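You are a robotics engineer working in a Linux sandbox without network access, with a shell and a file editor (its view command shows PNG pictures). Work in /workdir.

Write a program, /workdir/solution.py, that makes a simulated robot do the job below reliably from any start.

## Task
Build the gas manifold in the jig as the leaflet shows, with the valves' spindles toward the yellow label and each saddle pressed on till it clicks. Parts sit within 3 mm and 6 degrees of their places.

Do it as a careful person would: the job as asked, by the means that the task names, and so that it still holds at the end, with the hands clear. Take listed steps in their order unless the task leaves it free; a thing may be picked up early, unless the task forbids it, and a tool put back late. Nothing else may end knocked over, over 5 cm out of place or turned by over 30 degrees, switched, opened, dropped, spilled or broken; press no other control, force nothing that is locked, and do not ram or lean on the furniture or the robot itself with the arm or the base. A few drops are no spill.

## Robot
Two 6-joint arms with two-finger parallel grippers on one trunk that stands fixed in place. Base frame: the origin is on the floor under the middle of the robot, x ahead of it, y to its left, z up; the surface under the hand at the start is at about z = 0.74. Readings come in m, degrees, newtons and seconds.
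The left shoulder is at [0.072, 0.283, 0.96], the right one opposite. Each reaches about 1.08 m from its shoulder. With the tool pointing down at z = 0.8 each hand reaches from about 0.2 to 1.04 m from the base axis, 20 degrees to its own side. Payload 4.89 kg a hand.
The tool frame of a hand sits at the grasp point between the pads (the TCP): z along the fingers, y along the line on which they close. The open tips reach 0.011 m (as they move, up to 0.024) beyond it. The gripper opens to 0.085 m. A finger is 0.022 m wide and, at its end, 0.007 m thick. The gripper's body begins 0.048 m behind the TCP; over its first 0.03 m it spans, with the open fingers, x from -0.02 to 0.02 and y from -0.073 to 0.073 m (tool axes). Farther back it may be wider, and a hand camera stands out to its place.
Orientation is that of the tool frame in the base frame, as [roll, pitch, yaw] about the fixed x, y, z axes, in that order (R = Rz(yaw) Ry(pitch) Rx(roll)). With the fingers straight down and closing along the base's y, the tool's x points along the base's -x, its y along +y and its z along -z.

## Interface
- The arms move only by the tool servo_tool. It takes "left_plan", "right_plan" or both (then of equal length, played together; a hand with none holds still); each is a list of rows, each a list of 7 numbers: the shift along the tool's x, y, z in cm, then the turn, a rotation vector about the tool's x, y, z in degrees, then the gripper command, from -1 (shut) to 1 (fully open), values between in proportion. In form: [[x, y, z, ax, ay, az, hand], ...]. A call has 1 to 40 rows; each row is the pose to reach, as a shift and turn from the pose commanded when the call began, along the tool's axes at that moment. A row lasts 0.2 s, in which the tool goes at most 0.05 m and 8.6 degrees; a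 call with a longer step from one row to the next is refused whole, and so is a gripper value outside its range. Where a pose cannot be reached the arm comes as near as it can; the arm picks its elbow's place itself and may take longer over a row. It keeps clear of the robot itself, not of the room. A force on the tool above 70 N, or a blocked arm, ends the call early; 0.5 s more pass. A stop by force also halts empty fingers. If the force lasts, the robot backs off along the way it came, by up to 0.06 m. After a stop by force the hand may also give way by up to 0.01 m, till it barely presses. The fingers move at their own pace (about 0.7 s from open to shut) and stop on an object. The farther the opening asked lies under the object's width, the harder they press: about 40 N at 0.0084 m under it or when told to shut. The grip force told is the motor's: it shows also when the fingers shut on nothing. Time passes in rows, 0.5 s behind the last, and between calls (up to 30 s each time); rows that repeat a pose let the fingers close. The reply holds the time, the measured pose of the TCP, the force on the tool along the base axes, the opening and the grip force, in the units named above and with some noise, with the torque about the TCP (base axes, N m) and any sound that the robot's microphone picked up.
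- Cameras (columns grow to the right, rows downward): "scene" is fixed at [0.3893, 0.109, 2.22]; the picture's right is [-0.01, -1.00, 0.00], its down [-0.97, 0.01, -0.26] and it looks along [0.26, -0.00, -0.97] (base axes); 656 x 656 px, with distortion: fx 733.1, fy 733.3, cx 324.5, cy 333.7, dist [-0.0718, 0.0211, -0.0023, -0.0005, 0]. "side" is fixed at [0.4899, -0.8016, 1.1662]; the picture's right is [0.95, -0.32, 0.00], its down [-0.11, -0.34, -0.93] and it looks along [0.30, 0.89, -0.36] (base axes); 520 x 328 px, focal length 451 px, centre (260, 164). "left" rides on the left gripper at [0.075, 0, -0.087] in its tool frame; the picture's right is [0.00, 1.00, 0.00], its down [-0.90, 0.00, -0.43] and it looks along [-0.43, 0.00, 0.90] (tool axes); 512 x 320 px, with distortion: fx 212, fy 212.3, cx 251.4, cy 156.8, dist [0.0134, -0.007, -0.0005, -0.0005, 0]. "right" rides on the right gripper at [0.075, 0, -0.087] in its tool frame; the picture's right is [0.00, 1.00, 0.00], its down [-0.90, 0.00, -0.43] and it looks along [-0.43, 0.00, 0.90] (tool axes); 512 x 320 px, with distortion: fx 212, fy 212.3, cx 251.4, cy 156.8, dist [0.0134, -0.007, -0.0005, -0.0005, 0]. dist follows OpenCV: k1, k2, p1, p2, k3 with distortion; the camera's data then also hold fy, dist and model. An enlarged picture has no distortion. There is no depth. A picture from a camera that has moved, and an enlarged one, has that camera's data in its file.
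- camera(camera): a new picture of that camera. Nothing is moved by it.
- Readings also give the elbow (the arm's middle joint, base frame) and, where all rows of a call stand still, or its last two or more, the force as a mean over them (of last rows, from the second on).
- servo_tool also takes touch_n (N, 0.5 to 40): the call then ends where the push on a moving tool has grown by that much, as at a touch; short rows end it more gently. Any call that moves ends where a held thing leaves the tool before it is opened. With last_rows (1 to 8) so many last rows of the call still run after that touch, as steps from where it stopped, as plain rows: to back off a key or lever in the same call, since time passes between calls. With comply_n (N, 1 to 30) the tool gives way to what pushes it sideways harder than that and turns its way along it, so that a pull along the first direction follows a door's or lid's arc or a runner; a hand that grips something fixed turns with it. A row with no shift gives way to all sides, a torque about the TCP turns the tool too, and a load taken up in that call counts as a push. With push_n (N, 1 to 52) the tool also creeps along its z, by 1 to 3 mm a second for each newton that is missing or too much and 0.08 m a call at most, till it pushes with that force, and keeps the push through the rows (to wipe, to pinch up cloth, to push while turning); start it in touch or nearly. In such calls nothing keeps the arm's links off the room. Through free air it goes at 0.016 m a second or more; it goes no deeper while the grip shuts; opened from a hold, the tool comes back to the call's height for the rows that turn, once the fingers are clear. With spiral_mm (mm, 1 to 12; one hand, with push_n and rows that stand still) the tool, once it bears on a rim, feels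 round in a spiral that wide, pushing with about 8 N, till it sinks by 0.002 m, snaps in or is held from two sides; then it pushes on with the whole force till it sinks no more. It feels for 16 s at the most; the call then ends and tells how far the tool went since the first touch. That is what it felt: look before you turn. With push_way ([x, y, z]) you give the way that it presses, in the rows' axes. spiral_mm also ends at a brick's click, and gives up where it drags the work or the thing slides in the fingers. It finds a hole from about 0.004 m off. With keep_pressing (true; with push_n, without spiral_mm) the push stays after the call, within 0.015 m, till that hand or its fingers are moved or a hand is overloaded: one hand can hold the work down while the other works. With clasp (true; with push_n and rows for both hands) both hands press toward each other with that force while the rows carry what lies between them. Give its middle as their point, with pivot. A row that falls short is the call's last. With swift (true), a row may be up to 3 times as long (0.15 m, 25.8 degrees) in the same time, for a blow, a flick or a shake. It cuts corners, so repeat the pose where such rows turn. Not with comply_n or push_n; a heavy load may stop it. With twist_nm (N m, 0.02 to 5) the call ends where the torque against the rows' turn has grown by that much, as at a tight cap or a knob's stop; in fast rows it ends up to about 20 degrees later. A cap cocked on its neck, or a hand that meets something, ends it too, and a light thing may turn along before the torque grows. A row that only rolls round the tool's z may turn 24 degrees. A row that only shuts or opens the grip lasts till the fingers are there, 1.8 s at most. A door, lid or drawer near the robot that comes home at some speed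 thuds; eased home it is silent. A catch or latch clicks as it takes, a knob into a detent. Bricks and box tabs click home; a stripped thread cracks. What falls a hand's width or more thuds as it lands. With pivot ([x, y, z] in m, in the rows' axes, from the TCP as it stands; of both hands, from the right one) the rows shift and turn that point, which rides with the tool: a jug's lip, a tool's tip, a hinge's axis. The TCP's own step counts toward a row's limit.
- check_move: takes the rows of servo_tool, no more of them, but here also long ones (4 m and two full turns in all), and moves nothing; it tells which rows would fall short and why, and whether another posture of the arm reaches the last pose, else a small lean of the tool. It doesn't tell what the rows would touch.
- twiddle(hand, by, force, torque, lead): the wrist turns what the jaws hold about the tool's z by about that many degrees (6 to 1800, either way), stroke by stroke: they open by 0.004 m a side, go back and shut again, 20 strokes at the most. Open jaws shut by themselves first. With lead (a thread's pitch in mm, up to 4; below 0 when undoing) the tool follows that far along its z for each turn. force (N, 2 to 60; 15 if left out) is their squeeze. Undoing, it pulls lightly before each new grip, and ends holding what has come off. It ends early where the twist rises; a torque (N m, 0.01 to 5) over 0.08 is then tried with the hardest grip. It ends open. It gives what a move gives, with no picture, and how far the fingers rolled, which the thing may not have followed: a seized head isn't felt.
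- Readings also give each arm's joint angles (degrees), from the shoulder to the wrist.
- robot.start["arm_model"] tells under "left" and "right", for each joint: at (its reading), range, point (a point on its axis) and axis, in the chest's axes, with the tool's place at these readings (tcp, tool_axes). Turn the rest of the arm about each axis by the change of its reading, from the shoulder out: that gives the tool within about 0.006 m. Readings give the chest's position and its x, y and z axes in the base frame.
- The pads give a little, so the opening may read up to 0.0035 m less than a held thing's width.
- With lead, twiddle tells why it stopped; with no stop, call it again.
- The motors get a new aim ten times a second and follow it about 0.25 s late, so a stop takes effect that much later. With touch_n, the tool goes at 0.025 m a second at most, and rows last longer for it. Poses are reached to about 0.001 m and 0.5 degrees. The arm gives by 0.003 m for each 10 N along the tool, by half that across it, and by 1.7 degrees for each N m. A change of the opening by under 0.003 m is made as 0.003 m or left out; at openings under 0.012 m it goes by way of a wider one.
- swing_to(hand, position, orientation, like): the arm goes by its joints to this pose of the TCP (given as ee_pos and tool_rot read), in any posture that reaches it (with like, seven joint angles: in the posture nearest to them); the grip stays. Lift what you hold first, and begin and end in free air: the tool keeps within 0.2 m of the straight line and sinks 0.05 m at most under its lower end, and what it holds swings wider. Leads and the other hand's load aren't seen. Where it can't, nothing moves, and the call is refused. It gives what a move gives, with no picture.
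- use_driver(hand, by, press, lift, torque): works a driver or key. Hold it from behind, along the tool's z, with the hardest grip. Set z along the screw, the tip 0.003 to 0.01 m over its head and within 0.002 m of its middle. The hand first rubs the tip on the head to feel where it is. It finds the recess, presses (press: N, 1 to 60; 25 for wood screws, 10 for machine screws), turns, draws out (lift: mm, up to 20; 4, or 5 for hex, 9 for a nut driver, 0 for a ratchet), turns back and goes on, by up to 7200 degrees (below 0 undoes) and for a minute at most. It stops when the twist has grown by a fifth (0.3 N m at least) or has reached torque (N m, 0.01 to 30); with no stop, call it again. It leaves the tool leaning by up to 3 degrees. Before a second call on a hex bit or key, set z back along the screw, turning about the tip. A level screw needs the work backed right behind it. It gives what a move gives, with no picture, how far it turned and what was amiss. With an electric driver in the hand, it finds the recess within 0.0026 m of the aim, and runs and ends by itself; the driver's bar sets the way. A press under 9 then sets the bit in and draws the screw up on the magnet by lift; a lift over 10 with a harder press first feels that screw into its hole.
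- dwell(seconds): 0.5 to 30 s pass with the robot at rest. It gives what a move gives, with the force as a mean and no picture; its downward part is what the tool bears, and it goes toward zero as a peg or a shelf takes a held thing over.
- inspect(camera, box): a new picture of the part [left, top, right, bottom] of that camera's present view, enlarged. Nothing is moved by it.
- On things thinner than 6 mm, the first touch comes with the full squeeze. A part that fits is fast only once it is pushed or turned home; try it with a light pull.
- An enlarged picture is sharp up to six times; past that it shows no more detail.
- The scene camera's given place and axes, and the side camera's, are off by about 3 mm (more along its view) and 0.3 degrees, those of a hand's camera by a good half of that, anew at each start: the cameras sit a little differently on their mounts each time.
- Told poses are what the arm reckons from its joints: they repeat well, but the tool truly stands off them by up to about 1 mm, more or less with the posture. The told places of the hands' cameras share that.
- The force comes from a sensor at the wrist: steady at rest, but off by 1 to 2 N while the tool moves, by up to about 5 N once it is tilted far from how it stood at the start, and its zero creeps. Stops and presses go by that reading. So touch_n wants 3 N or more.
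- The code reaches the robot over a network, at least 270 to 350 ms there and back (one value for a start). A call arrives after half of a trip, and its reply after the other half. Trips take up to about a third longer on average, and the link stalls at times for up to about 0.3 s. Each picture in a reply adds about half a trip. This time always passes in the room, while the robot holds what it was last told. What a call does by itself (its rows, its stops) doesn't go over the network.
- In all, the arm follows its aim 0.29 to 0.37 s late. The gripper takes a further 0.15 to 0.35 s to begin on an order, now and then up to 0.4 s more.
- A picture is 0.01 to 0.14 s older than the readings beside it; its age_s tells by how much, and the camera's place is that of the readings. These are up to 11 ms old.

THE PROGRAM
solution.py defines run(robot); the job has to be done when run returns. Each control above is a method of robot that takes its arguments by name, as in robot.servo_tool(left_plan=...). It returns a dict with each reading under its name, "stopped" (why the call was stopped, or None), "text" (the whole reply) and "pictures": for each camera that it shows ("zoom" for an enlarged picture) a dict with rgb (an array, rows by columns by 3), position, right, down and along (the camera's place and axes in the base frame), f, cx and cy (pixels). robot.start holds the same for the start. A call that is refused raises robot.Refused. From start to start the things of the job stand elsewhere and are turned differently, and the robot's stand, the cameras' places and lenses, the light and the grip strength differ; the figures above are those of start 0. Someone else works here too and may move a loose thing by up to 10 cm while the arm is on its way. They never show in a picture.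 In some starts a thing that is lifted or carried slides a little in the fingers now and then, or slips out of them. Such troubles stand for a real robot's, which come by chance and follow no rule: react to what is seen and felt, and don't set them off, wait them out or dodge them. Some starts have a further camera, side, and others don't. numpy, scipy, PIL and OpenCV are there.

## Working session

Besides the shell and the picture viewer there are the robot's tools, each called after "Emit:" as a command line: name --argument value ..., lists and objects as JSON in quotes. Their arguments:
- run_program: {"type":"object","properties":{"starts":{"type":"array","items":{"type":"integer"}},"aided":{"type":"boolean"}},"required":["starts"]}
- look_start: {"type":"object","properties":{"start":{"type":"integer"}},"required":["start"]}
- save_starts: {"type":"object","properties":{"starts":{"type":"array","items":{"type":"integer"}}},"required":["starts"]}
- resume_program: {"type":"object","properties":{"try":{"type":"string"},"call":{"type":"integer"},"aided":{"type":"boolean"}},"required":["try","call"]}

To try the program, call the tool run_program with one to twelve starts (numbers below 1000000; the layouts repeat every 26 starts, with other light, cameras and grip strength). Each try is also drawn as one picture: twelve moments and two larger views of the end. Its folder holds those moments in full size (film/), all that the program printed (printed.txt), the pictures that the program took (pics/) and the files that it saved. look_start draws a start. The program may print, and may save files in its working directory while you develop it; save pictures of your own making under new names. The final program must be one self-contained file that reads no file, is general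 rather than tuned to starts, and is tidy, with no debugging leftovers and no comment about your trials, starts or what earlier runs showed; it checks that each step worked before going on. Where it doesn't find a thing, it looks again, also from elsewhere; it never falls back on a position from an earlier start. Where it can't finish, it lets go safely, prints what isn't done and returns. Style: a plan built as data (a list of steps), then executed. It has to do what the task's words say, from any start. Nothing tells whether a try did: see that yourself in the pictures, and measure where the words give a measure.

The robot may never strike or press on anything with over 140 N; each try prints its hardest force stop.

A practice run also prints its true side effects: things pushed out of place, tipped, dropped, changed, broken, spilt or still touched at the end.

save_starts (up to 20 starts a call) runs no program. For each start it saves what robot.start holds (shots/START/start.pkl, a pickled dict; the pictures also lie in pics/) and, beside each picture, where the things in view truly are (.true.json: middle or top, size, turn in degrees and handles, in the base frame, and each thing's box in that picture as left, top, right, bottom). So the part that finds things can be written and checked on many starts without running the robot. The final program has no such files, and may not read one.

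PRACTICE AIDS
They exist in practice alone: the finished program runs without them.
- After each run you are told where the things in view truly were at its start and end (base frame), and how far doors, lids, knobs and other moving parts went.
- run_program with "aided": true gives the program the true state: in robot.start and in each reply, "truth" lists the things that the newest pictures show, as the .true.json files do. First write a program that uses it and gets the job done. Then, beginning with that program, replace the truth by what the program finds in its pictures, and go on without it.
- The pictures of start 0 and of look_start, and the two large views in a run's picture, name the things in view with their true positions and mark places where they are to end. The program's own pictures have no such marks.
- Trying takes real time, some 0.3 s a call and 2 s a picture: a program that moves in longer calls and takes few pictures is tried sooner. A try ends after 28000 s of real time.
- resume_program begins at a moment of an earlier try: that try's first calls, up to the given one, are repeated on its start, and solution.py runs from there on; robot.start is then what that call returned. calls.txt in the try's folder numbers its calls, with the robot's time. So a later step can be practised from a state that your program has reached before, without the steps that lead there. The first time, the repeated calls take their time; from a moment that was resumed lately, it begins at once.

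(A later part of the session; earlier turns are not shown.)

```bash
cd /workdir && cat dev/src/70_planner* dev/src/80_arm*
```

```text
# ---------------------------------------------------------------- planning

HOVER = 45.0
GAP = 12.0
CLUTTER_HEIGHT = 90.0
LEG_COST = 4.0
LEANS = np.array([turn(z=yaw) @ DOWN @ turn(y=lean) for yaw in range(0, 360, 15) for lean in range(-60, 61, 15)])

# One grip on a part, from start to end. A final leg ends at the goal, as this twin of it. A rough
# one only gets the part into the open: it may turn in the fingers, and topple when it is let go.
Leg = namedtuple("Leg", "cost side grip width start end twin final rough", defaults=(None, None, False, False))


def way_in(tool):
    """The line, as near to upright as the pads allow, on which the open hand comes and goes."""
    return unit(UP - tool[:3, 1] * tool[2, 1])


class Relief:
    """How high the bench is at each place, grown by the margins that fingers, hand and arm need."""

    def __init__(self, bench, without=None, built=True):
        heights = np.float32(BENCH_Z + CLUTTER_HEIGHT * (bench.clutter & ~bench.bare))
        for thing in bench.things:
            if thing is not without and (built or not thing.built):
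                points = apply(thing.pose, thing.shape.skin(1.0 if thing.shape.radius < 60 else 2.0))
                np.maximum.at(heights, cells(points), np.float32(points[:, 2]))
        if without is not None:
            points = apply(without.pose, without.shape.skin(0.7))
            under = cells(points)
            heights[under] = np.where(abs(heights[under] - points[:, 2].min()) < 2.5, BENCH_Z, heights[under])
        self.tight, self.roomy, self.wide = (cv2.dilate(heights, disc(margin)) for margin in (2, 5, 9))
        self.far = cv2.dilate(heights, np.ones((101, 101), np.uint8))
        self.free = bench.top & (self.roomy < BENCH_Z + 0.5) & cv2.dilate(np.uint8(bench.bare), disc(15)).astype(bool)
        if bench.jig:
            self.free[cells(bench.pipe_shadow(20))] = False
        if without is not None:
            self.free[cells(apply(without.pose, without.shape.skin(1.0)))] |= without.pose[2, 3] < BENCH_Z + 40

    @staticmethod
    def room(heights, poses, points):
        """For each pose, how far the lowest of the points that it carries is above the heights."""
        rooms = [np.zeros(0)]
        for start in range(0, len(poses), 400):
            carried = apply(np.float32(poses[start:start + 400]), np.float32(points))
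            rooms.append((carried[..., 2] - heights[cells(carried)]).min(1))
        return np.concatenate(rooms)

    def arm_room(self, links):
        return (links[..., 2] - self.far[cells(links)]).min(1) - 62

    def hand_costs(self, tools, width, gap):
        """What it costs to have the hand, open or shut on that width, at each of these poses."""
        widths = round(width), round(width + gap)
        tips = np.concatenate([fingers(opening).corners for opening in widths])
        costs = np.full(len(tools), np.inf)
        index = np.flatnonzero(self.room(self.tight, tools, tips) > 0.9)
        body = self.room(self.wide, tools[index], hand_body(widths[1]).skin(14))
        index, body = index[body > 4], body[body > 4]
        skin = np.concatenate([tips, *(fingers(opening).skin(5) for opening in widths)])
        tight, roomy = (self.room(heights, tools[index], skin) for heights in (self.tight, self.roomy))
        closeness = ramp(tight, 2.5, 0.9) + 0.7 * ramp(roomy, 0.9, -3) + ramp(body, 14, 4)
        costs[index] = np.where(tight > 0.9, closeness, np.inf)
        return costs

    def tool_costs(self, tools, widths, gap=GAP):
        """What it costs the left and the right arm to work at each of these tool poses."""
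        costs = np.full((2, len(tools)), np.inf)
        index = np.flatnonzero(tools[:, 2, 2] < -0.48)
        near = tools[index]
        tilt = np.degrees(np.arccos(np.clip(-near[:, 2, 2], -1, 1)))
        style = 0.8 * (tilt / 45) ** 2 + 3 * abs(near[:, 2, 1]) + ramp(near[:, 2, 0], 0.2, -0.8)
        for row, side in enumerate(SIDES):
            joints, links = posture(side, near)
            room = np.minimum(joint_room(joints), joint_room(posture(side, shift(z=HOVER) @ near)[0]))
            clear = self.arm_room(links)
            strain = ramp(room, 14, 0) + ramp(clear, 20, 0)
            costs[row, index] = np.where((room > 0) & (clear > 0), style + strain, np.inf)
        for width in np.unique(widths):
            index = np.flatnonzero((widths == width) & (costs.min(0) < np.inf))
            costs[:, index] += self.hand_costs(tools[index], width, gap)
        return costs

    def grip_costs(self, kind, pose, grips, widths):
        """For each arm and grip on a part at a pose: the cost, and the twin of the pose that gives it."""
        tools = (pose @ np.array(kind.twins))[:, None] @ grips
        costs = self.tool_costs(tools.reshape(-1, 4, 4), np.tile(widths, len(tools)))
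        costs = costs.reshape(2, len(tools), -1)
        return costs.min(1), costs.argmin(1)

    def stops(self, kind, start, goal):
        """Free places on the bench, the handiest first, each with its cost and the poses that the part can take."""
        room = cv2.distanceTransform(np.pad(np.uint8(self.free), 1), cv2.DIST_L2, 5)[1:-1:10, 1:-1:10]
        places = np.stack(np.indices(room.shape), -1) * 10 + BENCH_AREA[0]
        detour = sum(np.linalg.norm(places - pose[:2, 3], axis=2) for pose in (start, goal))
        costs = detour / 500 + 2 * ramp(room, 90, 42) + 4 * ramp(reach_to(places), 820, 1020)
        costs[room <= 42] = np.inf
        yaws = [0] if kind.yaw_step == 360 else range(0, 360, 30)
        while costs.min() < np.inf:
            best = np.unravel_index(costs.argmin(), costs.shape)
            poses = [shift(*places[best], BENCH_Z) @ turn(z=yaw) @ rest
                     for _, rest in kind.steady for yaw in yaws]
            fitting = [pose for pose in poses if self.free[cells(apply(pose, kind.shape.skin(5)))].all()]
            yield places[best], costs[best], fitting
            costs[np.linalg.norm(places - places[best], axis=2) < 90] = np.inf

    def path(self, side, start, end, opening, load=np.zeros((0, 3))):
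        """Rows from one pose in free air to another, over everything between; load: points in the hand."""
        opening = round(opening)
        points = np.concatenate([fingers(opening).skin(5), hand_body(opening).skin(14), load])
        for rise in (0, 25, 50, 80, 120, 160, 210, 260):
            height = max(start[2, 3], end[2, 3]) + rise
            choices = [(start, end)] * (rise == 0) + [[raised(side, pose, height) for pose in (start, end)]]
            for (first, last), even in itertools.product(choices, (True, False)):
                rows = swing(side, first, last, even)
                if self.is_free(side, [first, *rows], points):
                    return ([*straight(start, first), first] * (first is not start) + rows
                            + [last, *straight(last, end)] * (last is not end))
        raise Trouble("no free way for the arm")

    def is_free(self, side, rows, points):
        """Whether the arm can play the rows, and keeps itself and the points that it carries clear of everything."""
        joints = posture(side, np.array(rows))[0]
        if (joints[1:-1, 2] < 8).any():
            return False
        shares = np.linspace(0, len(rows) - 1, 5 * len(rows))
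        tools = tool_poses(side, np.stack([np.interp(shares, range(len(rows)), angles) for angles in joints.T], 1))
        return self.room(self.wide, tools, points).min() > 14 and self.arm_room(posture(side, tools)[1]).min() > 0


def raised(side, pose, height):
    """The pose at a greater height, drawn toward the shoulder as far as the arm needs."""
    if height - pose[2, 3] < 1:
        return pose
    inward = unit((shoulder(side) - pose[:3, 3]) * [1, 1, 0])
    for pull in range(0, 200, 10):
        higher = shift(*pull * inward + (height - pose[2, 3]) * UP) @ pose
        if posture(side, higher[None])[0][0, 2] > 8:
            break
    return higher


def tolls_for(shunned, tools):
    """Each arm's extra cost for tool poses like those, given with their side, at which it has failed before."""
    tolls = np.zeros((2, len(tools)))
    for side, tool in shunned:
        tolls[SIDES.index(side)] += 3 * ((np.linalg.norm(tools[:, :3, 3] - tool[:3, 3], axis=1) < 30)
                                         & ((tools[:, :3, :3] * tool[:3, :3]).sum((1, 2)) > 2.9))
    return tolls


def cost_of(leg):
    return leg.cost


def rough_legs(bench, thing, shunned):
    """The beginnings of legs on which the fingers shut on the part wherever they meet it, and may turn it."""
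    skin = apply(thing.pose, thing.shape.skin(1.5)) - thing.middle
    found = []
    for family, lean in enumerate(LEANS):
        points = skin @ lean[:3, :3]
        for aside, depth in itertools.product(range(-15, 16, 5), range(-15, 13, 3)):
            caught = points[(abs(points[:, 0] - aside) < 10) & (points[:, 2] < depth - 1)]
            if len(caught) > 0.1 * len(points) and 12 < np.ptp(caught[:, 1]) < 66:
                low, high = caught[:, 1].min(), caught[:, 1].max()
                width = 3 * np.ceil((high - low) / 3)
                skew = caught[caught[:, 1] > high - 1].mean(0) - caught[caught[:, 1] < low + 1].mean(0)
                tool = shift(*thing.middle) @ lean @ shift(aside, (low + high) / 2, depth - tip_depth(width))
                cost = 6 - 4 * len(caught) / len(points) + 4 * np.hypot(*skew[::2]) / width
                found.append((tool, width, cost, family))
    if not found:
        return []
    tools, widths, own, families = (np.array(field) for field in zip(*found))
    costs = np.maximum(Relief(bench, thing).tool_costs(tools, widths), Relief(bench).tool_costs(tools, widths + GAP, 0))
    costs += own + tolls_for(shunned, tools)
    return [Leg(costs[row, index], side, inv(thing.pose) @ tools[index], widths[index], thing.pose)
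            for row, side in enumerate(SIDES) for index in best_of_each(families, costs[row])]


def best_of_each(families, costs):
    """The index of the lowest cost in each family that has a finite one."""
    order = np.argsort(costs)[:np.isfinite(costs).sum()]
    return order[np.unique(families[order], return_index=True)[1]]


class Planner:
    """Finds the first leg of the cheapest way to bring a part to a goal.
    Unless direct, that leg ends at a stop on the bench."""

    def __init__(self, bench, thing, goal, shunned, direct):
        self.bench, self.thing, self.shunned, self.direct = bench, thing, shunned, direct
        self.kind, self.relief = thing.kind, Relief(bench, thing)
        self.stops = self.relief.stops(self.kind, thing.pose, goal)
        self.places, self.ends, self.tolls = [], [goal], [0.0]
        self.grips = grips = self.kind.grips()
        self.take, twins = self.relief.grip_costs(self.kind, thing.pose, grips.poses, grips.widths)
        self.put = self.relief.grip_costs(self.kind, goal, grips.poses, grips.widths)[0]
        self.starts = thing.pose @ np.array(self.kind.twins)[twins]
        self.take += [tolls_for(shunned, self.starts[row] @ grips.poses)[row] for row in range(len(SIDES))]

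    def add_stops(self, count):
        for _, (place, toll, poses) in zip(range(count), self.stops):
            self.places.append(place)
            self.ends += poses
            self.tolls += [toll] * len(poses)

    def promising(self):
        """Of each family of grips, those that are best for taking, for putting, and for both."""
        rankings = np.concatenate([self.take, self.put, self.take + self.put]) + self.grips.costs
        return np.unique(np.concatenate([best_of_each(self.grips.families, costs) for costs in rankings]))

    def first_leg(self, thorough=False):
        """The first of up to three legs by way of the stops added so far, or None."""
        if self.take.min() == np.inf:
            return None
        chosen = self.promising()
        if thorough:
            chosen = np.union1d(chosen, np.arange(0, len(self.grips.costs), 3))
        poses, widths, own, _ = (field[chosen] for field in self.grips)
        costs = np.array([self.put[:, chosen]]
                         + [self.relief.grip_costs(self.kind, end, poses, widths)[0] for end in self.ends[1:]])
        to_go = np.array([0.0] + [np.inf] * (len(costs) - 1))
        for _ in range(2):
            held = (costs + to_go[:, None, None]).min(0) + own
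            to_go[1:] = LEG_COST + np.array(self.tolls[1:]) + (costs[1:] + held).min((1, 2), initial=np.inf)
        to_go[0] = 0 if self.direct else np.inf
        totals = self.take[:, chosen] + own + costs + to_go[:, None, None]
        if totals.min() == np.inf:
            return None
        end, row, grip = np.unravel_index(totals.argmin(), totals.shape)
        leg = Leg(totals.min(), SIDES[row], poses[grip], widths[grip], self.starts[row, chosen[grip]])
        return self.ending(leg, end)[1]

    def ending(self, leg, end):
        """The cost of ending a leg at one of the ends, and that leg."""
        costs, twins = self.relief.grip_costs(self.kind, self.ends[end], leg.grip[None], [leg.width])
        row = SIDES.index(leg.side)
        twin = self.kind.twins[twins[row, 0]]
        return costs[row, 0] + self.tolls[end], leg._replace(end=self.ends[end] @ twin, twin=twin, final=end == 0)

    def into_the_open(self):
        """A leg, by any grip at all, that lets the part go at a free place, as near to a steady pose as may be."""
        legs = [Leg(self.take[row, index] + self.grips.costs[index] / 2, side, self.grips.poses[index],
                    self.grips.widths[index], self.starts[row, index])
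                for index in self.promising() for row, side in enumerate(SIDES) if self.take[row, index] < np.inf]
        legs += rough_legs(self.bench, self.thing, self.shunned)
        steady = np.array([(rest @ twin)[2, :3] for _, rest in self.kind.steady for twin in self.kind.twins])
        options = []
        for leg, place in itertools.product(sorted(legs, key=cost_of)[:20], self.places[:2]):
            points = np.concatenate([apply(inv(leg.grip), self.kind.shape.corners),
                                     fingers(round(leg.width + GAP)).corners])
            heights = BENCH_Z + 2 - apply(LEANS, points)[..., 2].min(1)
            tools = np.array([shift(*place, height) for height in heights]) @ LEANS
            ends = tools @ inv(leg.grip)
            costs = (leg.cost + 6 * (1 - (ends[:, 2, :3] @ steady.T).max(1))
                     + self.relief.tool_costs(tools, np.full(len(tools), leg.width))[SIDES.index(leg.side)])
            options.append(leg._replace(cost=costs.min(), end=ends[costs.argmin()], rough=True))
        return min((leg for leg in options if leg.cost < np.inf), key=cost_of, default=None)

    def set_down(self, leg):
        """The leg, ended at a stop on the bench instead; None if there is none."""
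        self.add_stops(5)
        cost, leg = min((self.ending(leg, end) for end in range(1, len(self.ends))),
                        key=lambda pair: pair[0], default=(np.inf, None))
        return leg if cost < np.inf else None


def plan_leg(bench, things, goal, shunned, direct):
    """Of these parts, the planner and the first leg of the one that is best brought to the goal;
    None if the hand can get at none of them."""
    planners = [Planner(bench, thing, goal, shunned, direct) for thing in things]
    for stops, thorough in ((0, False), (4, False), (4, True)):
        options = []
        for planner in planners:
            planner.add_stops(stops)
            leg = planner.first_leg(thorough)
            if leg:
                options.append((planner, leg))
                if stops:
                    break
        if options:
            planner, leg = min(options, key=lambda option: option[1].cost)
            if not stops and leg.cost > LEG_COST + 4:
                planner.add_stops(4)
                leg = planner.first_leg()
            return planner, leg
    for planner in planners:
        if leg := planner.into_the_open():
            return planner, leg
    return None


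class Nudger:
    """Finds a level stroke with shut fingers that pushes a part toward the open, under the pipe if need be."""

    def __init__(self, bench, thing):
        self.whole, self.relief = Relief(bench), Relief(bench, thing)
        self.skin, self.middle = apply(thing.pose, thing.shape.skin(1.5)), thing.middle
        self.ground = Relief(bench, thing, built=False).tight
        self.roof = np.full(GRID, np.inf, np.float32)
        for other in bench.things:
            if other.built:
                points = np.float32(apply(other.pose, other.shape.skin(1.0)))
                np.minimum.at(self.roof, cells(points), points[:, 2])
        self.roof = cv2.erode(self.roof, disc(2))
        self.crowding = cv2.GaussianBlur(ramp(self.relief.tight, BENCH_Z, BENCH_Z + 40) + ~bench.top, (0, 0), 14)

    def blocked(self, pose, points):
        """Which of the points are neither over everything nor under an overhang."""
        points = apply(pose, points)
        z, at = points[..., 2], cells(points)
        return (z < self.relief.tight[at] + 0.9) & ((z < self.ground[at] + 0.9) | (z > self.roof[at] - 1.5))

    def starts(self, way):
        """Tool poses with the fingers a little behind the part."""
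        aside = np.cross(UP, way)
        skin = self.skin[abs((self.skin - self.middle) @ aside) < 15]
        low, high = skin[:, 2].min(), skin[:, 2].max()
        for tool in LEANS[::2]:
            tips = apply(tool, fingers(0).skin(3))
            for height in np.arange(low + 2, high - 1.5, 7):
                front = tips[tips[:, 2] < tips[:, 2].min() + high + 1 - height]
                back = (front @ way).max() - ((skin - self.middle) @ way).min() + 4
                place = self.middle - back * way - (front @ aside).mean() * aside
                for offset in (-8, 0, 8):
                    yield shift(*(place + offset * aside)[:2], height - tips[:, 2].min()) @ tool

    def stroke(self, shunned):
        """The side and the first and the last tool pose of the best stroke."""
        strokes = []
        touching = self.blocked(shift(z=1.5), self.skin)
        for way in np.array([level(angle) for angle in range(0, 360, 15)]):
            starts = np.array(list(self.starts(way)))
            costs = self.whole.tool_costs(starts, np.zeros(len(starts)), gap=0) / 4 + tolls_for(shunned, starts)
            for length in range(8, 45, 4):
                if self.blocked(shift(*length * way + 1.5 * UP), self.skin[~touching]).mean() > 0.1:
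                    break
                usable = np.flatnonzero(costs.min(0) < np.inf)
                ends = shift(*(length + 4) * way) @ starts[usable]
                costs[:, usable[self.blocked(ends, fingers(0).skin(3)).any(1)
                                | (self.relief.room(self.relief.wide, ends, hand_body(0).skin(14)) < 4)]] = np.inf
                row, index = np.unravel_index(costs.argmin(), costs.shape)
                place = self.middle + length * way
                cost = (costs[row, index] + 10 * self.crowding[cells(place)] + 8 * ramp(reach_to(place[:2]), 900, 1100)
                        + 3 * ramp(length, 16, 4) - length / 40)
                strokes.append((cost, SIDES[row], starts[index], shift(*(length + 4) * way) @ starts[index]))
        cost, *stroke = min(strokes, key=lambda stroke: stroke[0], default=[np.inf])
        if cost == np.inf:
            raise Trouble("the hand can't get at the part")
        return stroke



# ---------------------------------------------------------------- the robot

ROWS_PER_CALL = 20
WIDEST = 85.2


class Link:
    """The robot, with its latest readings and whether it has heard a click."""

    def __init__(self, robot):
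        self.robot, self.readings, self.clicked = robot, robot.start, False
        self.scene = Picture.from_reply(robot.start["pictures"]["scene"])

    def call(self, control, **arguments):
        try:
            reply = getattr(self.robot, control)(**arguments)
        except self.robot.Refused as refusal:
            raise Trouble(f"{control} was refused: {refusal}") from refusal
        heard = [line for line in reply.get("text", "").splitlines() if line.startswith("heard")]
        self.clicked |= any("snap" in line or "click" in line for line in heard)
        LOG("  !!", heard, str(reply.get("stopped"))[:110]) if heard or reply.get("stopped") and "as was asked" not in reply["stopped"] else 0
        if "left_ee_pos" in reply:
            self.readings = reply
        return reply

    def enlarge(self, camera, plain, points):
        """The camera's data and picture of the part of its view where the points are; None if they are outside."""
        pixels = plain.project(points)
        low, high = np.clip([pixels.min(0), pixels.max(0)], 0, plain.size)
        if (high - low).min() < 4:
            return None
        half = plain.size / 2 * np.clip(((high - low) / plain.size).max(), 1 / 6, 1)
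        middle = np.clip((low + high) / 2, half, plain.size - half)
        box = np.round([*middle - half, *middle + half]).astype(int).tolist()
        return self.call("inspect", camera=camera, box=box)["pictures"]["zoom"]

    def look(self, points):
        """An enlarged picture of the points from the scene camera; None if it doesn't see them."""
        data = self.enlarge("scene", self.scene, points)
        return data and Picture.from_reply(data)


class Arm:
    def __init__(self, link, name, side):
        self.link, self.name, self.side = link, name, side
        self.opening = WIDEST
        self.plain = Picture.from_reply(link.robot.start["pictures"][name])
        self.mount = inv(self.pose) @ self.plain.pose
        self.parking = shift(360, 580 * side, 970) @ turn(z=25 * side) @ DOWN

    @property
    def pose(self):
        readings = self.link.readings
        axes = Rotation.from_euler("xyz", readings[self.name + "_tool_rot"], degrees=True).as_matrix()
        return frame(axes, np.array(readings[self.name + "_ee_pos"]) * 1000)

    @property
    def width(self):
        return self.link.readings[self.name + "_gripper_width"] * 1000

    def holds(self, width):
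        return -4.5 < self.width - width < 3

    def play(self, poses, opening=None, touch=None):
        """Goes through the poses, a row each. Returns whether a touch ended it; any other stop is trouble."""
        self.opening = self.opening if opening is None else min(max(opening, 0), WIDEST)
        options = {"touch_n": touch} if touch else {}
        base = self.pose
        for first in range(0, len(poses), ROWS_PER_CALL):
            steps = inv(base) @ np.array(poses[first:first + ROWS_PER_CALL])
            rows = [[*step[:3, 3] / 10, *rotation_of(step), 2 * self.opening / WIDEST - 1] for step in steps]
            options[self.name + "_plan"] = np.round(rows, 4).tolist()
            stopped = self.link.call("servo_tool", **options)["stopped"]
            if stopped and touch and "as was asked" in stopped:
                return True
            if stopped:
                raise Trouble(stopped)
            base = base @ steps[-1]
        return False

    def grip(self, opening):
        self.play([self.pose] * 2, opening)

    def go(self, rows, opening=None):
        """Plays rows through free air and checks that the tool got there."""
        self.play([*rows, rows[-1]], opening)
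        distance, angle = apart(self.pose, rows[-1])
        if distance > 8 or angle > 3:
            raise Trouble(f"the {self.name} arm fell short by {distance:.0f} mm and {angle:.0f} degrees")

    def move(self, offset):
        self.go(straight(self.pose, shift(*offset) @ self.pose))

    def creep(self, start, end, touch):
        """Goes to the start, then slowly on to the end, unless it touches something first."""
        shares = np.linspace(0, 1, int(apart(start, end)[0] / 2.5) + 2)[1:]
        rows = [shift(*share * (end - start)[:3, 3]) @ start for share in shares]
        return self.play(straight(self.pose, start) + rows, touch=touch)

    def look(self, points):
        """An enlarged picture of the points from the hand's camera."""
        camera = self.pose @ self.mount
        plain = Picture(self.plain.rgb, camera, self.plain.focal, self.plain.centre)
        data = self.link.enlarge(self.name, plain, points)
        if data is None:
            raise Trouble("the hand's camera doesn't see the place")
        picture = Picture.from_reply(data, frame(Picture.from_reply(data).pose[:3, :3], camera[:3, 3]))
        picture.hand = [Placed(shape(round(self.width)), self.pose) for shape in (fingers, hand_body)]
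        return picture

    def calibrate(self):
        """Finds where the camera sits on the hand, from a picture of the pads."""
        for opening in (55, 40, 70):
            self.grip(opening)
            tool, shape = self.pose, pads(self.width)
            picture = self.look(apply(tool, around(shape, 8)))
            axes, picture.hand = picture.pose[:3, :3], []
            poses = [shift(*depth * axes[:, 2]) @ tool for depth in range(-11, 12, 2)]
            seen = search(picture, shape, poses, 5, 0.4, normal=axes[:, 2])[0].pose
            seen = refine([picture], shape, seen, (3, 3, 5, 0.01, 0.01, 0.01), 0.4, axes=axes, swell=0.01)
            score = search(picture, shape, [seen], 0, 0.4)[0].score
            LOG("calib", self.name, (inv(tool) @ seen)[:3, 3].round(2), round(score, 2))
            if score > 0.3:
                self.mount = shift(*-(inv(tool) @ seen)[:3, 3]) @ self.mount
                return


def around(shape, margin):
    """The corners of a box round the shape."""
    low, high = shape.corners.min(0) - margin, shape.corners.max(0) + margin
    return np.array([np.where(pick, low, high) for pick in np.ndindex(2, 2, 2)])
```

```bash
cd /workdir && cat dev/src/90_work*
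```

```text
# ---------------------------------------------------------------- the work

# Fit a part. seat: its pose in the jig. base: what it is lined up with. push: the most force to lower
# it with. The rest are heights over the seat: entry, where it may begin to meet things; guided,
# under which it can only go home; drop, where it is let go.
Place = namedtuple("Place", "name kind seat base push entry guided drop")
# Move the parts that the pipe would shut in further off.
Clear = namedtuple("Clear", "name kind seat")
# Press a part that has been placed down to its seat, till it clicks.
Press = namedtuple("Press", "name kind seat")

PLAN = [
    *(Place(f"valve {n} in its nest", VALVE_KIND, shift(x, 0, 16), JIG_KIND, 4, 8, 6, 0)
      for n, x in enumerate(NESTS, 1)),
    *(Place(f"seal {n} on its spigot", SEAL_KIND, shift(x, 0, 42), VALVE_KIND, 4, 10, 7, 4)
      for n, x in enumerate(NESTS, 1)),
    Clear("saddles out of the pipe's way", SADDLE_KIND, shift(NESTS[0], 0, 37.5)),
    Place("pipe on the valves", PIPE_KIND, PIPE_SEAT, JIG_KIND, 10, 24, 3.5, 0),
    *(step for n, x in enumerate(NESTS, 1) for step in (
        Place(f"saddle {n} over its valve", SADDLE_KIND, shift(x, 0, 37.5), JIG_KIND, 4, 26, 2.3, 0),
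        Press(f"saddle {n} pressed till it clicks", SADDLE_KIND, shift(x, 0, 35.8)))),
]
ATTEMPTS, REPEATS = 16, 4
SEEN, GLIMPSED = 0.66, 0.5
STANDING = (8, 8, 1.0, 0.3, 0.3, 6)
FIXED = (5, 5, 0.5, 0.01, 0.01, 0.3)
FREE = (3, 3, 2, 4, 4, 4)
STEEP = np.sin(np.radians(60))
OVERHEAD = shift(630, 60, 1420) @ turn(z=180) @ DOWN @ turn(y=28)
LOOKOUTS = [(LEFT, 700, 470), (LEFT, 960, 470), (LEFT, 860, 50),
            (RIGHT, 700, 0), (RIGHT, 700, -380), (RIGHT, 960, -380)]
YAWS = np.array([turn(z=yaw) @ DOWN for yaw in range(0, 360, 30)])


def nearest_twin(thing, pose):
    """Of the poses that look like this one, the nearest to the thing's."""
    return min(pose @ np.array(thing.kind.twins), key=lambda twin: apart(twin, thing.pose)[1])


def focus(thing, grip):
    """The point of a part that matters for a grip, and how much round it is looked at."""
    return apply(grip, 15 * UP) if thing.shape.radius > 60 else thing.shape.middle, min(thing.shape.radius, 150)


def on_tips(lean):
    """The tool, leaning about its y, with the foremost line of its shut fingers' rounded tips on the origin."""
    return shift(z=-4) @ turn(y=lean) @ shift(7 * np.sign(lean), 0, 4 - tip_depth(0))


def cube(point, half):
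    return point + half * np.concatenate([np.eye(3), -np.eye(3)])


class Worker:
    def __init__(self, robot):
        self.link, self.bench = Link(robot), Bench()
        self.arms = {LEFT: Arm(self.link, "left", LEFT), RIGHT: Arm(self.link, "right", RIGHT)}
        self.busy = self.arms[LEFT]
        self.shunned, self.missed, self.finished = [], [], set()
        self.stale, self.misled = True, False

    # ---- getting about

    def travel(self, arm, pose, opening=None, load=None, grip=None):
        if pose is not arm.parking:
            self.park(self.arms[-arm.side])
            self.busy = arm
        points = apply(inv(grip), load.shape.skin(4)) if load else np.zeros((0, 3))
        width = max(arm.width, opening or 0)
        arm.go(Relief(self.bench, load).path(arm.side, arm.pose, pose, width, points), opening)

    def park(self, *arms):
        for arm in arms or self.arms.values():
            if apart(arm.pose, arm.parking)[0] > 30:
                self.travel(arm, arm.parking)

    def withdraw(self, arm):
        """Opens the fingers and takes the hand up off the part."""
        arm.grip(arm.width + GAP)
        arm.move(HOVER * way_in(arm.pose))

    def step_back(self, arm):
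        """Takes the hand up and aside, for a second view that the fingers don't hide."""
        back, inward = (unit(way * [1, 1, 0]) for way in (-arm.pose[:3, 0], shoulder(arm.side) - arm.pose[:3, 3]))
        offsets = [30 * UP + 55 * unit(way) for way in (back + 0.3 * inward, back + inward, inward)]
        tools = np.array([shift(*offset) @ arm.pose for offset in offsets])
        costs = Relief(self.bench).tool_costs(tools, np.full(3, arm.width))[SIDES.index(arm.side)]
        arm.move(offsets[np.argmin(costs + [0, 1, 2])] if costs.min() < np.inf else 20 * UP)

    def handiest(self, tools, opening, tolls=0):
        """The arm and the one of these tool poses that are best to go to."""
        costs = Relief(self.bench).tool_costs(tools, np.full(len(tools), opening)) + tolls
        costs[SIDES.index(-self.busy.side)] += 1.5
        costs += [apart(self.busy.pose, tool)[1] / 200 for tool in tools]
        if costs.min() == np.inf:
            raise Trouble("neither hand can get to the place")
        row, index = np.unravel_index(costs.argmin(), costs.shape)
        return self.arms[SIDES[row]], tools[index]

    # ---- finding things

    def survey(self, step):
        """Looks over the bench, and from close by wherever a missing part of the step's kind may be."""
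        bench, kind, last = self.bench, step.kind, self.busy.pose[:3, 3]
        view, content = self.overview()
        bench.forget_loose()
        bench.survey(view, content)
        KEEP('survey', view, None, bench.things, content=content)
        for lookout in LOOKOUTS:
            if not bench.jig:
                self.look_out(*lookout)
        if not bench.jig:
            raise Trouble("no jig was found")
        if self.left()[0] is not step:
            raise Trouble("a part has come off its seat")
        needed = sum(isinstance(other, Place) and other.kind is kind for other in PLAN)
        examined = []
        for point in self.hiding_places(step, last):
            if len(bench.all(kind)) >= needed:
                break
            known = examined + [thing.middle for thing in bench.loose(kind)]
            if kind is not PIPE_KIND and all(np.linalg.norm((point - other)[:2]) > 30 for other in known):
                examined.append(point)
                self.examine(kind, point)
        if not bench.loose(kind):
            raise Trouble(f"no {kind.name} was found")
        self.stale = False

    def overview(self):
        """A top view of the whole bench: by the scene camera, unless that looks from too far aside
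        or has misled, else by a hand's."""
        self.park()
        if not self.misled and unit(self.link.scene.eye - [*BENCH_AREA.mean(0), BENCH_Z])[2] > STEEP:
            return top_view([tile for tile in map(self.link.look, patches(2, 3)) if tile])
        arm = self.arms[LEFT]
        self.travel(arm, OVERHEAD, WIDEST)
        tiles = [arm.look(patch) for patch in patches(4, 4)]
        self.park()
        return top_view(tiles)

    def hiding_places(self, step, last):
        """Where a missing part may be. The jig, where it would be in the way, is always searched,
        the rest only as long as there is no other part to go on with."""
        bench = self.bench

        def spots():
            ranked = sorted(bench.spots, key=lambda spot: np.linalg.norm(spot.point - last) / 1000 - spot.score)
            return [spot.point for spot in ranked if step.kind in spot.kinds]

        yield from filter(bench.on_jig, spots())
        yield apply(bench.jig.pose @ step.seat, step.kind.shape.middle)
        along_jig = [apply(bench.jig.pose, np.array([x, 0, 25])) for x in range(-150, 226, 75)]
        for lookout in (None, *LOOKOUTS):
            if lookout and not bench.loose(step.kind):
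                self.look_out(*lookout)
            for point in spots() + sorted(along_jig, key=lambda point: np.linalg.norm(point - last)):
                if not bench.loose(step.kind):
                    yield point

    def look_out(self, side, x, y):
        """Surveys the bench round a place from above it."""
        arm, point = self.arms[side], np.array([x, y, BENCH_Z])
        heading = np.degrees(np.arctan2(*(point - shoulder(side))[1::-1]))
        self.travel(arm, shift(*point + 340 * UP) @ turn(z=heading) @ shift(x=-70) @ DOWN, WIDEST)
        picture = arm.look(section(2, BENCH_Z, rect(160, 230, point[:2])))
        self.bench.survey(*top_view([picture], [picture.silhouette(picture.hand, 8)]))
        KEEP('lookout', picture, None, self.bench.things)

    def look_around(self, point):
        """Pictures of a place from three sides, or from those that a hand can get to."""
        sighting = turn(y=13) @ shift(-27, 0, -125)
        pictures = []
        for side in (80, 180, 280):
            lines = [frame(self.bench.jig.pose[:3, :3], point) @ turn(z=side) @ turn(y=lean) for lean in (32, 16, 0)]
            tools = np.concatenate([line @ YAWS @ sighting for line in lines])
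            try:
                arm, tool = self.handiest(tools, WIDEST, np.repeat([0, 3, 6], len(YAWS)))
                self.travel(arm, tool, WIDEST)
                pictures.append(arm.look(cube(point, 62)))
            except Trouble:
                continue
        return pictures

    def examine(self, kind, point):
        """Notes the part of this kind that lies at or near a point, however it lies."""
        for _ in range(2):
            pictures, near = self.look_around(point), self.bench.near(point, 100)
            stray = stray_point(pictures, kind, point, near) if len(pictures) > 1 else None
            if stray is None:
                KEEP("examine", pictures, None, near, point=point, kind=kind.name)
                return
            if np.linalg.norm(stray - point) < 25:
                break
            point = stray
        fit = recognise(pictures, kind, stray, near)
        LOG(" examine", kind.name, stray.round(), len(pictures), round(fit.share, 2), round(fit.evidence), fit.pose is not None and (apply(fit.pose, kind.shape.middle).round(1).tolist(), fit.pose[2, :3].round(2).tolist()))
        KEEP("examine", pictures, fit.pose is not None and Placed(kind.shape, fit.pose), near, point=point, kind=kind.name)
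        if fit.share > SEEN and fit.evidence > 8 * kind.shape.radius:
            self.bench.add_examined(Thing(kind, fit.pose))

    # ---- looking closely

    def close_look(self, arm, thing, about, size, slack, satisfies=lambda pose: True):
        """Finds a thing, by what shows of it round one of its points, and notes where it is.
        Unless the first look satisfies, there is a second one from elsewhere."""
        point = apply(thing.pose, about)
        radius = (4 if thing.kind is JIG_KIND else 8) if thing.seen_close else 16
        turns = (0, -7, 7) if thing.shape.radius < 60 and thing.kind.yaw_step < 360 and not thing.built else (0,)
        poses = [turned_about(thing.pose, point, angle * UP) @ shift(x) for angle in turns for x in thing.kind.slides]
        near = self.bench.near(point, size + 20, but=thing)
        pictures, fits = [], []
        for again in (False, True):
            if again:
                self.step_back(arm)
            pictures.append(arm.look(cube(point, size + radius)))
            fits.append(fit := locate(pictures[-1], thing.kind, poses, radius, slack, near, about=about, tries=3))
            if again:
                joint = [refine(pictures, thing.shape, pose, slack, thing.kind.grain, near, about=about)
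                         for _, _, pose in fits]
                fit = best([fit, *(judge(pictures, thing.shape, pose, near) for pose in joint)])
            LOG(" look", thing.kind.name, round(fit.share, 2), (apply(fit.pose, about) - point).round(1), rotation_of(fit.pose @ inv(thing.pose)).round(1))
            KEEP("look", pictures[-1], Placed(thing.shape, fit.pose), near, prior=thing.pose, about=about)
            if fit.share > SEEN and (again or satisfies(fit.pose)):
                self.bench.correct(thing, fit.pose, about)
                return fit.pose
        self.bench.doubts.append(point)
        raise Trouble(f"the {thing.kind.name} isn't where it was")

    def look_in_hand(self, arm, thing, leg):
        """The grip as it is now, should the part have slid in the fingers."""
        tool, grip = arm.pose, leg.grip
        pose, pinch = tool @ inv(grip), apply(tool, (tip_depth(arm.width) - 6) * UP)
        picture = arm.look(apply(pose, around(thing.shape, 8)))
        slack = (2.5, 0.4, 2.5, 0.7, thing.kind.wobble, 0.7)
        narrowing = min(1, (arm.width + 0.4) / leg.width) if thing.kind.soft else 1
        squash = grip @ np.diag([1, narrowing, 1, 1]) @ inv(grip)
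        poses = [turned_about(pose @ shift(x), pinch, k * thing.kind.wobble * tool[:3, 1]) @ squash
                 for k in range(-4, 5) for x in thing.kind.slides]
        fit = locate(picture, thing.kind, poses, 8, slack, axes=tool[:3, :3], normal=picture.pose[:3, 2],
                     about=apply(inv(pose), pinch), tries=6)
        thing.pose = fit.pose @ inv(squash)
        LOG(" hand", round(fit.share, 2), (apply(inv(tool) @ thing.pose @ inv(pose), pinch) - apply(inv(tool), pinch)).round(1), rotation_of(inv(tool) @ thing.pose @ grip).round(1), round(arm.width, 1))
        KEEP("hand", picture, Placed(thing.shape, fit.pose), [], prior=pose, tool=tool)
        if fit.share < GLIMPSED or apart(thing.pose, pose)[1] > 45 or not arm.holds(leg.width):
            raise Trouble(f"the {thing.kind.name} isn't in the fingers as it should be")
        return inv(thing.pose) @ tool

    def line_up(self, arm, leg, step):
        """The part's seat, from a look at what it goes into."""
        jig = self.bench.jig
        if step.base is JIG_KIND:
            about = apply(step.seat @ leg.twin @ leg.grip, 20 * UP)
            return self.close_look(arm, jig, about, 160 if step.kind.shape.radius > 60 else 80, FIXED) @ step.seat
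        valve = self.built_at(step.base, step.seat)
        before = valve.pose
        spigot = apply(self.close_look(arm, valve, 26 * UP, 28, STANDING), 26 * UP)
        valve.pose = before
        return frame(jig.pose[:3, :3], spigot)

    def built_at(self, kind, seat):
        return min(self.bench.all(kind), key=lambda thing: apart(thing.pose, self.bench.jig.pose @ seat)[0])

    def is_seated(self, arm, thing, seat, grip):
        """Looks whether the part lies on its seat."""
        points = thing.shape.skin(5)
        points = points[np.linalg.norm(points, axis=1) < 130]

        def home(pose):
            offsets = apply(pose, points) - apply(seat, points)
            above = np.maximum(offsets[:, 2], -offsets[:, 2] / 2)
            return (offsets[:, :2] ** 2).sum(1).mean() < 2.4 ** 2 and (above ** 2).mean() < 2.8 ** 2

        return home(self.close_look(arm, thing, *focus(thing, grip), FREE, home))

    # ---- moving a part

    def take(self, arm, thing, leg):
        """Grips the part: a thin one with the finger tips down on what it lies on, and harder
        where a grip has failed before. Returns False if it lies otherwise than the leg assumed."""
        about, size = focus(thing, leg.grip)
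        known = thing.seen_close
        seen = self.close_look(arm, thing, about, size, STANDING)
        distance, angle = apart(seen, leg.start, about)
        if distance > (4 if known else 10) or angle > 7:
            return False
        tool = seen @ leg.grip
        way = way_in(tool)
        tips = apply(tool, fingers(round(leg.width)).corners)
        floor = Relief(self.bench, thing).tight[cells(tips[tips[:, 2] < tips[:, 2].min() + 1])].max()
        thin = apply(seen, thing.shape.corners)[:, 2].max() < floor + 8
        arm.go(straight(arm.pose, shift(*(HOVER - 8) * way) @ tool))
        if arm.creep(shift(*12 * way) @ tool, shift(*-5 * thin * way) @ tool, 4 if thin else 6):
            if (arm.pose - tool)[:3, 3] @ way > 2.5:
                raise Trouble(f"the hand met something on its way to the {thing.kind.name}")
            if not thin:
                arm.move(1.5 * way)
        firm = leg.rough or any(apart(leg.start, start)[0] < 8 for start in self.missed)
        arm.grip(leg.width - thing.kind.squeeze * (2 if firm else 1))
        LOG(" shut", round(arm.width, 1), self.link.readings[arm.name + "_grasp_force"], (inv(tool) @ arm.pose)[:3, 3].round(1))
        if not (leg.rough or arm.holds(leg.width)):
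            raise Trouble(f"the fingers didn't shut on the {thing.kind.name} as they should")
        return True

    def lift(self, arm, thing):
        if arm.play([shift(z=rise) @ arm.pose for rise in range(3, 16, 3)], touch=9):
            raise Trouble(f"the {thing.kind.name} is caught on something")

    def lower(self, arm, tool, entry, push=4):
        """Lowers the tool to a pose, or till it bears on something; returns the height left."""
        arm.go(straight(arm.pose, shift(z=HOVER - 8) @ tool))
        arm.creep(shift(z=entry + 3) @ tool, shift(z=-1.5) @ tool, push)
        LOG(" lowered", (arm.pose - tool)[:3, 3].round(1), self.link.readings[arm.name + "_force"])
        return (arm.pose - tool)[2, 3]

    def fit(self, arm, thing, leg, step):
        """Lowers the held part onto its seat, and returns its pose there."""
        for _ in range(3):
            grip = self.look_in_hand(arm, thing, leg)
            end = self.line_up(arm, leg, step) @ leg.twin
            left = self.lower(arm, shift(z=step.drop) @ end @ grip, step.entry - step.drop, step.push)
            if left + step.drop < step.guided:
                return end
            self.lift(arm, thing)
            arm.go(straight(arm.pose, shift(z=HOVER) @ end @ grip))
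        raise Trouble(f"the {thing.kind.name} wouldn't go into its place")

    def carry(self, planner, leg, step):
        """Does one leg. Returns whether the part is now on its seat."""
        arm, thing = self.arms[leg.side], planner.thing
        self.travel(arm, shift(*HOVER * way_in(leg.start @ leg.grip)) @ leg.start @ leg.grip, leg.width + GAP)
        thing.pose = leg.start
        if self.bench.at_seat(step, thing):
            if self.is_seated(arm, thing, nearest_twin(thing, self.bench.jig.pose @ step.seat), leg.grip):
                return True
        if not self.take(arm, thing, leg):
            return False
        if leg.rough:
            leg = leg._replace(width=arm.width)
        self.lift(arm, thing)
        end = shift(z=step.drop) @ self.bench.jig.pose @ step.seat @ leg.twin if leg.final else leg.end
        try:
            arm.move((HOVER - 15) * UP)
            self.travel(arm, shift(z=HOVER) @ end @ leg.grip, load=thing, grip=leg.grip)
            if leg.final:
                end = self.fit(arm, thing, leg, step)
            elif leg.rough:
                self.lower(arm, end @ leg.grip, 20)
            else:
                self.lower(arm, end @ self.look_in_hand(arm, thing, leg), 3)
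        except Trouble:
            self.put_aside(arm, planner, leg)
            raise
        self.withdraw(arm)
        thing.pose, thing.seen_close = end, True
        return leg.final and self.is_seated(arm, thing, end, leg.grip)

    def put_aside(self, arm, planner, leg):
        """If the part is still in the fingers, feels it down onto the bench."""
        self.link.call("dwell", seconds=1)
        LOG(" aside", arm.holds(leg.width), arm.width, arm.pose[:3, 3].round())
        if arm.holds(leg.width):
            stop = planner.set_down(leg)
            tool = (stop.end if stop else leg.start) @ leg.grip
            arm.move(max(0, BENCH_Z + 130 - arm.pose[2, 3]) * UP + UP)
            self.travel(arm, shift(z=HOVER) @ tool, load=planner.thing, grip=leg.grip)
            self.lower(arm, tool, 25)

    def nudge(self, thing):
        """Pushes a part that can't be gripped where it lies."""
        side, start, end = Nudger(self.bench, thing).stroke(self.shunned)
        LOG("NUDGE t", self.link.readings["time_s"], thing.kind.name, thing.middle.round(), "LR"[side < 0], start[:3, 2].round(1), (end - start)[:3, 3].round())
        arm, self.stale = self.arms[side], True
        self.shunned.append((side, start))
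        self.travel(arm, shift(z=HOVER) @ start, 0)
        if not arm.creep(shift(z=25) @ start, start, 4) or apart(arm.pose, start)[0] < 2:
            start = shift(z=(arm.pose - start)[2, 3] + 0.3) @ start
            arm.creep(start, shift(*(end - start)[:2, 3]) @ start, 6)
            LOG(" pushed", (arm.pose - start)[:3, 3].round(1))
            arm.go(straight(arm.pose, start))
        arm.move(HOVER * UP)

    # ---- the steps

    def advance(self, things, step, goal, direct=True):
        """Brings one of the parts a leg nearer to a goal in the jig. Returns whether it is there."""
        self.link.clicked = False
        plan = plan_leg(self.bench, things, self.bench.jig.pose @ goal, self.shunned, direct)
        if not plan:
            self.make_room(things[0])
        return bool(plan) and self.follow(*plan, step)

    def make_room(self, thing):
        """Takes a loose neighbour away from a part that the hand can't get at, or else pushes the part itself."""
        for step in {step.kind: step for step in PLAN}.values():
            neighbours = [other for other in self.bench.loose(step.kind) if other is not thing and
                          np.linalg.norm(apply(other.pose, other.shape.skin(5)) - thing.middle, axis=1).min() < 32]
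            if plan := plan_leg(self.bench, neighbours, self.bench.jig.pose @ step.seat, self.shunned, False):
                self.follow(*plan, step)
                return
        self.nudge(thing)

    def follow(self, planner, leg, step):
        """Does a planned leg and notes how it went. Returns whether the part is now on its seat."""
        LOG("LEG t", self.link.readings["time_s"], step.name, "LR"[leg.side < 0], leg.start[:2, 3].round(), "w", leg.width, "c %.1f" % leg.cost, "tilt", np.degrees(np.arcsin([(leg.start @ leg.grip)[2, 0], (leg.end @ leg.grip)[2, 0]])).round(), "" if leg.final else leg.end[:2, 3].round(), "ROUGH" * leg.rough)
        try:
            planner.thing.built = self.carry(planner, leg, step)
        except Trouble:
            self.shunned.append((leg.side, leg.start @ leg.grip))
            self.missed.append(leg.start)
            raise
        if leg.rough:
            self.shunned.append((leg.side, leg.start @ leg.grip))
            self.stale = True
        if planner.thing.built:
            planner.thing.pose = self.bench.jig.pose @ step.seat
        return planner.thing.built

    def place(self, step):
        """Works on the part that is at the seat, else on one that lies on the jig, else on the handiest."""
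        if self.stale or not self.bench.loose(step.kind):
            self.survey(step)
        loose = self.bench.loose(step.kind)
        loose = ([thing for thing in loose if self.bench.at_seat(step, thing)]
                 or [thing for thing in loose if self.bench.on_jig(thing.middle)] or loose)
        return self.advance(loose, step, shift(z=step.drop) @ step.seat)

    def clear(self, step):
        """Moves one of the parts that lie near where the pipe will be. Returns whether there was none."""
        self.survey(step)
        near = [thing for thing in self.bench.loose(step.kind)
                if np.linalg.norm((self.bench.pipe_shadow() - thing.middle)[:, :2], axis=1).min() < 58]
        if near:
            self.advance(near, step, step.seat, direct=False)
        return not near

    def press(self, step):
        """Presses on the part with shut fingers, harder and harder. Returns whether it has clicked."""
        if not self.link.clicked:
            top = apply(self.bench.jig.pose @ step.seat, step.kind.shape.corners.max(0) * UP)
            leans = (0, -15, 15, -30, 30)
            upright = frame(self.bench.jig.pose[:3, :3], top) @ YAWS[::3]
            tools = np.concatenate([upright @ on_tips(lean) for lean in leans])
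            arm, above = self.handiest(shift(z=6) @ tools, 0, np.repeat(np.abs(leans) / 10, 4))
            self.travel(arm, shift(z=HOVER - 6) @ above, 0)
            if self.lower(arm, shift(z=-6) @ above, 6) > 5:
                raise Trouble(f"the {step.kind.name} stands too high")
            for force in (22, 30, 38):
                if not self.link.clicked:
                    depths = np.linspace(0, 4 + force / 2, 16)[1:]
                    arm.play([shift(z=-depth) @ arm.pose for depth in depths] + [arm.pose] * 2, touch=force)
                    LOG(" press", force, (arm.pose - above)[2, 3].round(1) + 6, np.degrees(np.arcsin(above[2, 0])).round())
            arm.move(HOVER * UP)
        return self.link.clicked

    def left(self):
        """The steps that aren't done, or are undone again."""
        def is_done(step):
            if isinstance(step, Place):
                return any(thing.built and self.bench.at_seat(step, thing) for thing in self.bench.all(step.kind))
            return step.name in self.finished

        return [step for step in PLAN if not is_done(step)]

    def build(self):
        """Works at the first step that is left, till there is none; raises a trouble that it can't get past."""
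        actions = {Place: self.place, Clear: self.clear, Press: self.press}
        attempts, troubles = Counter(), Counter()
        while steps := self.left():
            step = steps[0]
            attempts[step.name] += 1
            if attempts[step.name] > ATTEMPTS:
                raise Trouble(f"{ATTEMPTS} attempts at one step have failed")
            try:
                if actions[type(step)](step):
                    self.finished.add(step.name)
                    self.misled = False
            except Trouble as trouble:
                LOG("TROUBLE", f"{step.name}: {trouble}")
                print(f"{step.name}: {trouble}")
                troubles[step.name, str(trouble)] += 1
                if troubles[step.name, str(trouble)] > REPEATS:
                    raise
                self.stale, self.misled = True, troubles[step.name, str(trouble)] % 2 == 0
                with suppress(Trouble):
                    self.free_hands()

    def free_hands(self):
        for arm in self.arms.values():
            if arm.pose[2, 3] < BENCH_Z + 150:
                self.withdraw(arm)

    def start(self):
        self.park()
        for arm in self.arms.values():
            arm.calibrate()


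def run(robot):
    worker = Worker(robot)
    try:
        worker.start()
        worker.build()
    except Trouble as trouble:
        print(f"Stopped: {trouble}. Not done: {', '.join(step.name for step in worker.left())}.")
    with suppress(Trouble):
        worker.free_hands()
        worker.park()
```

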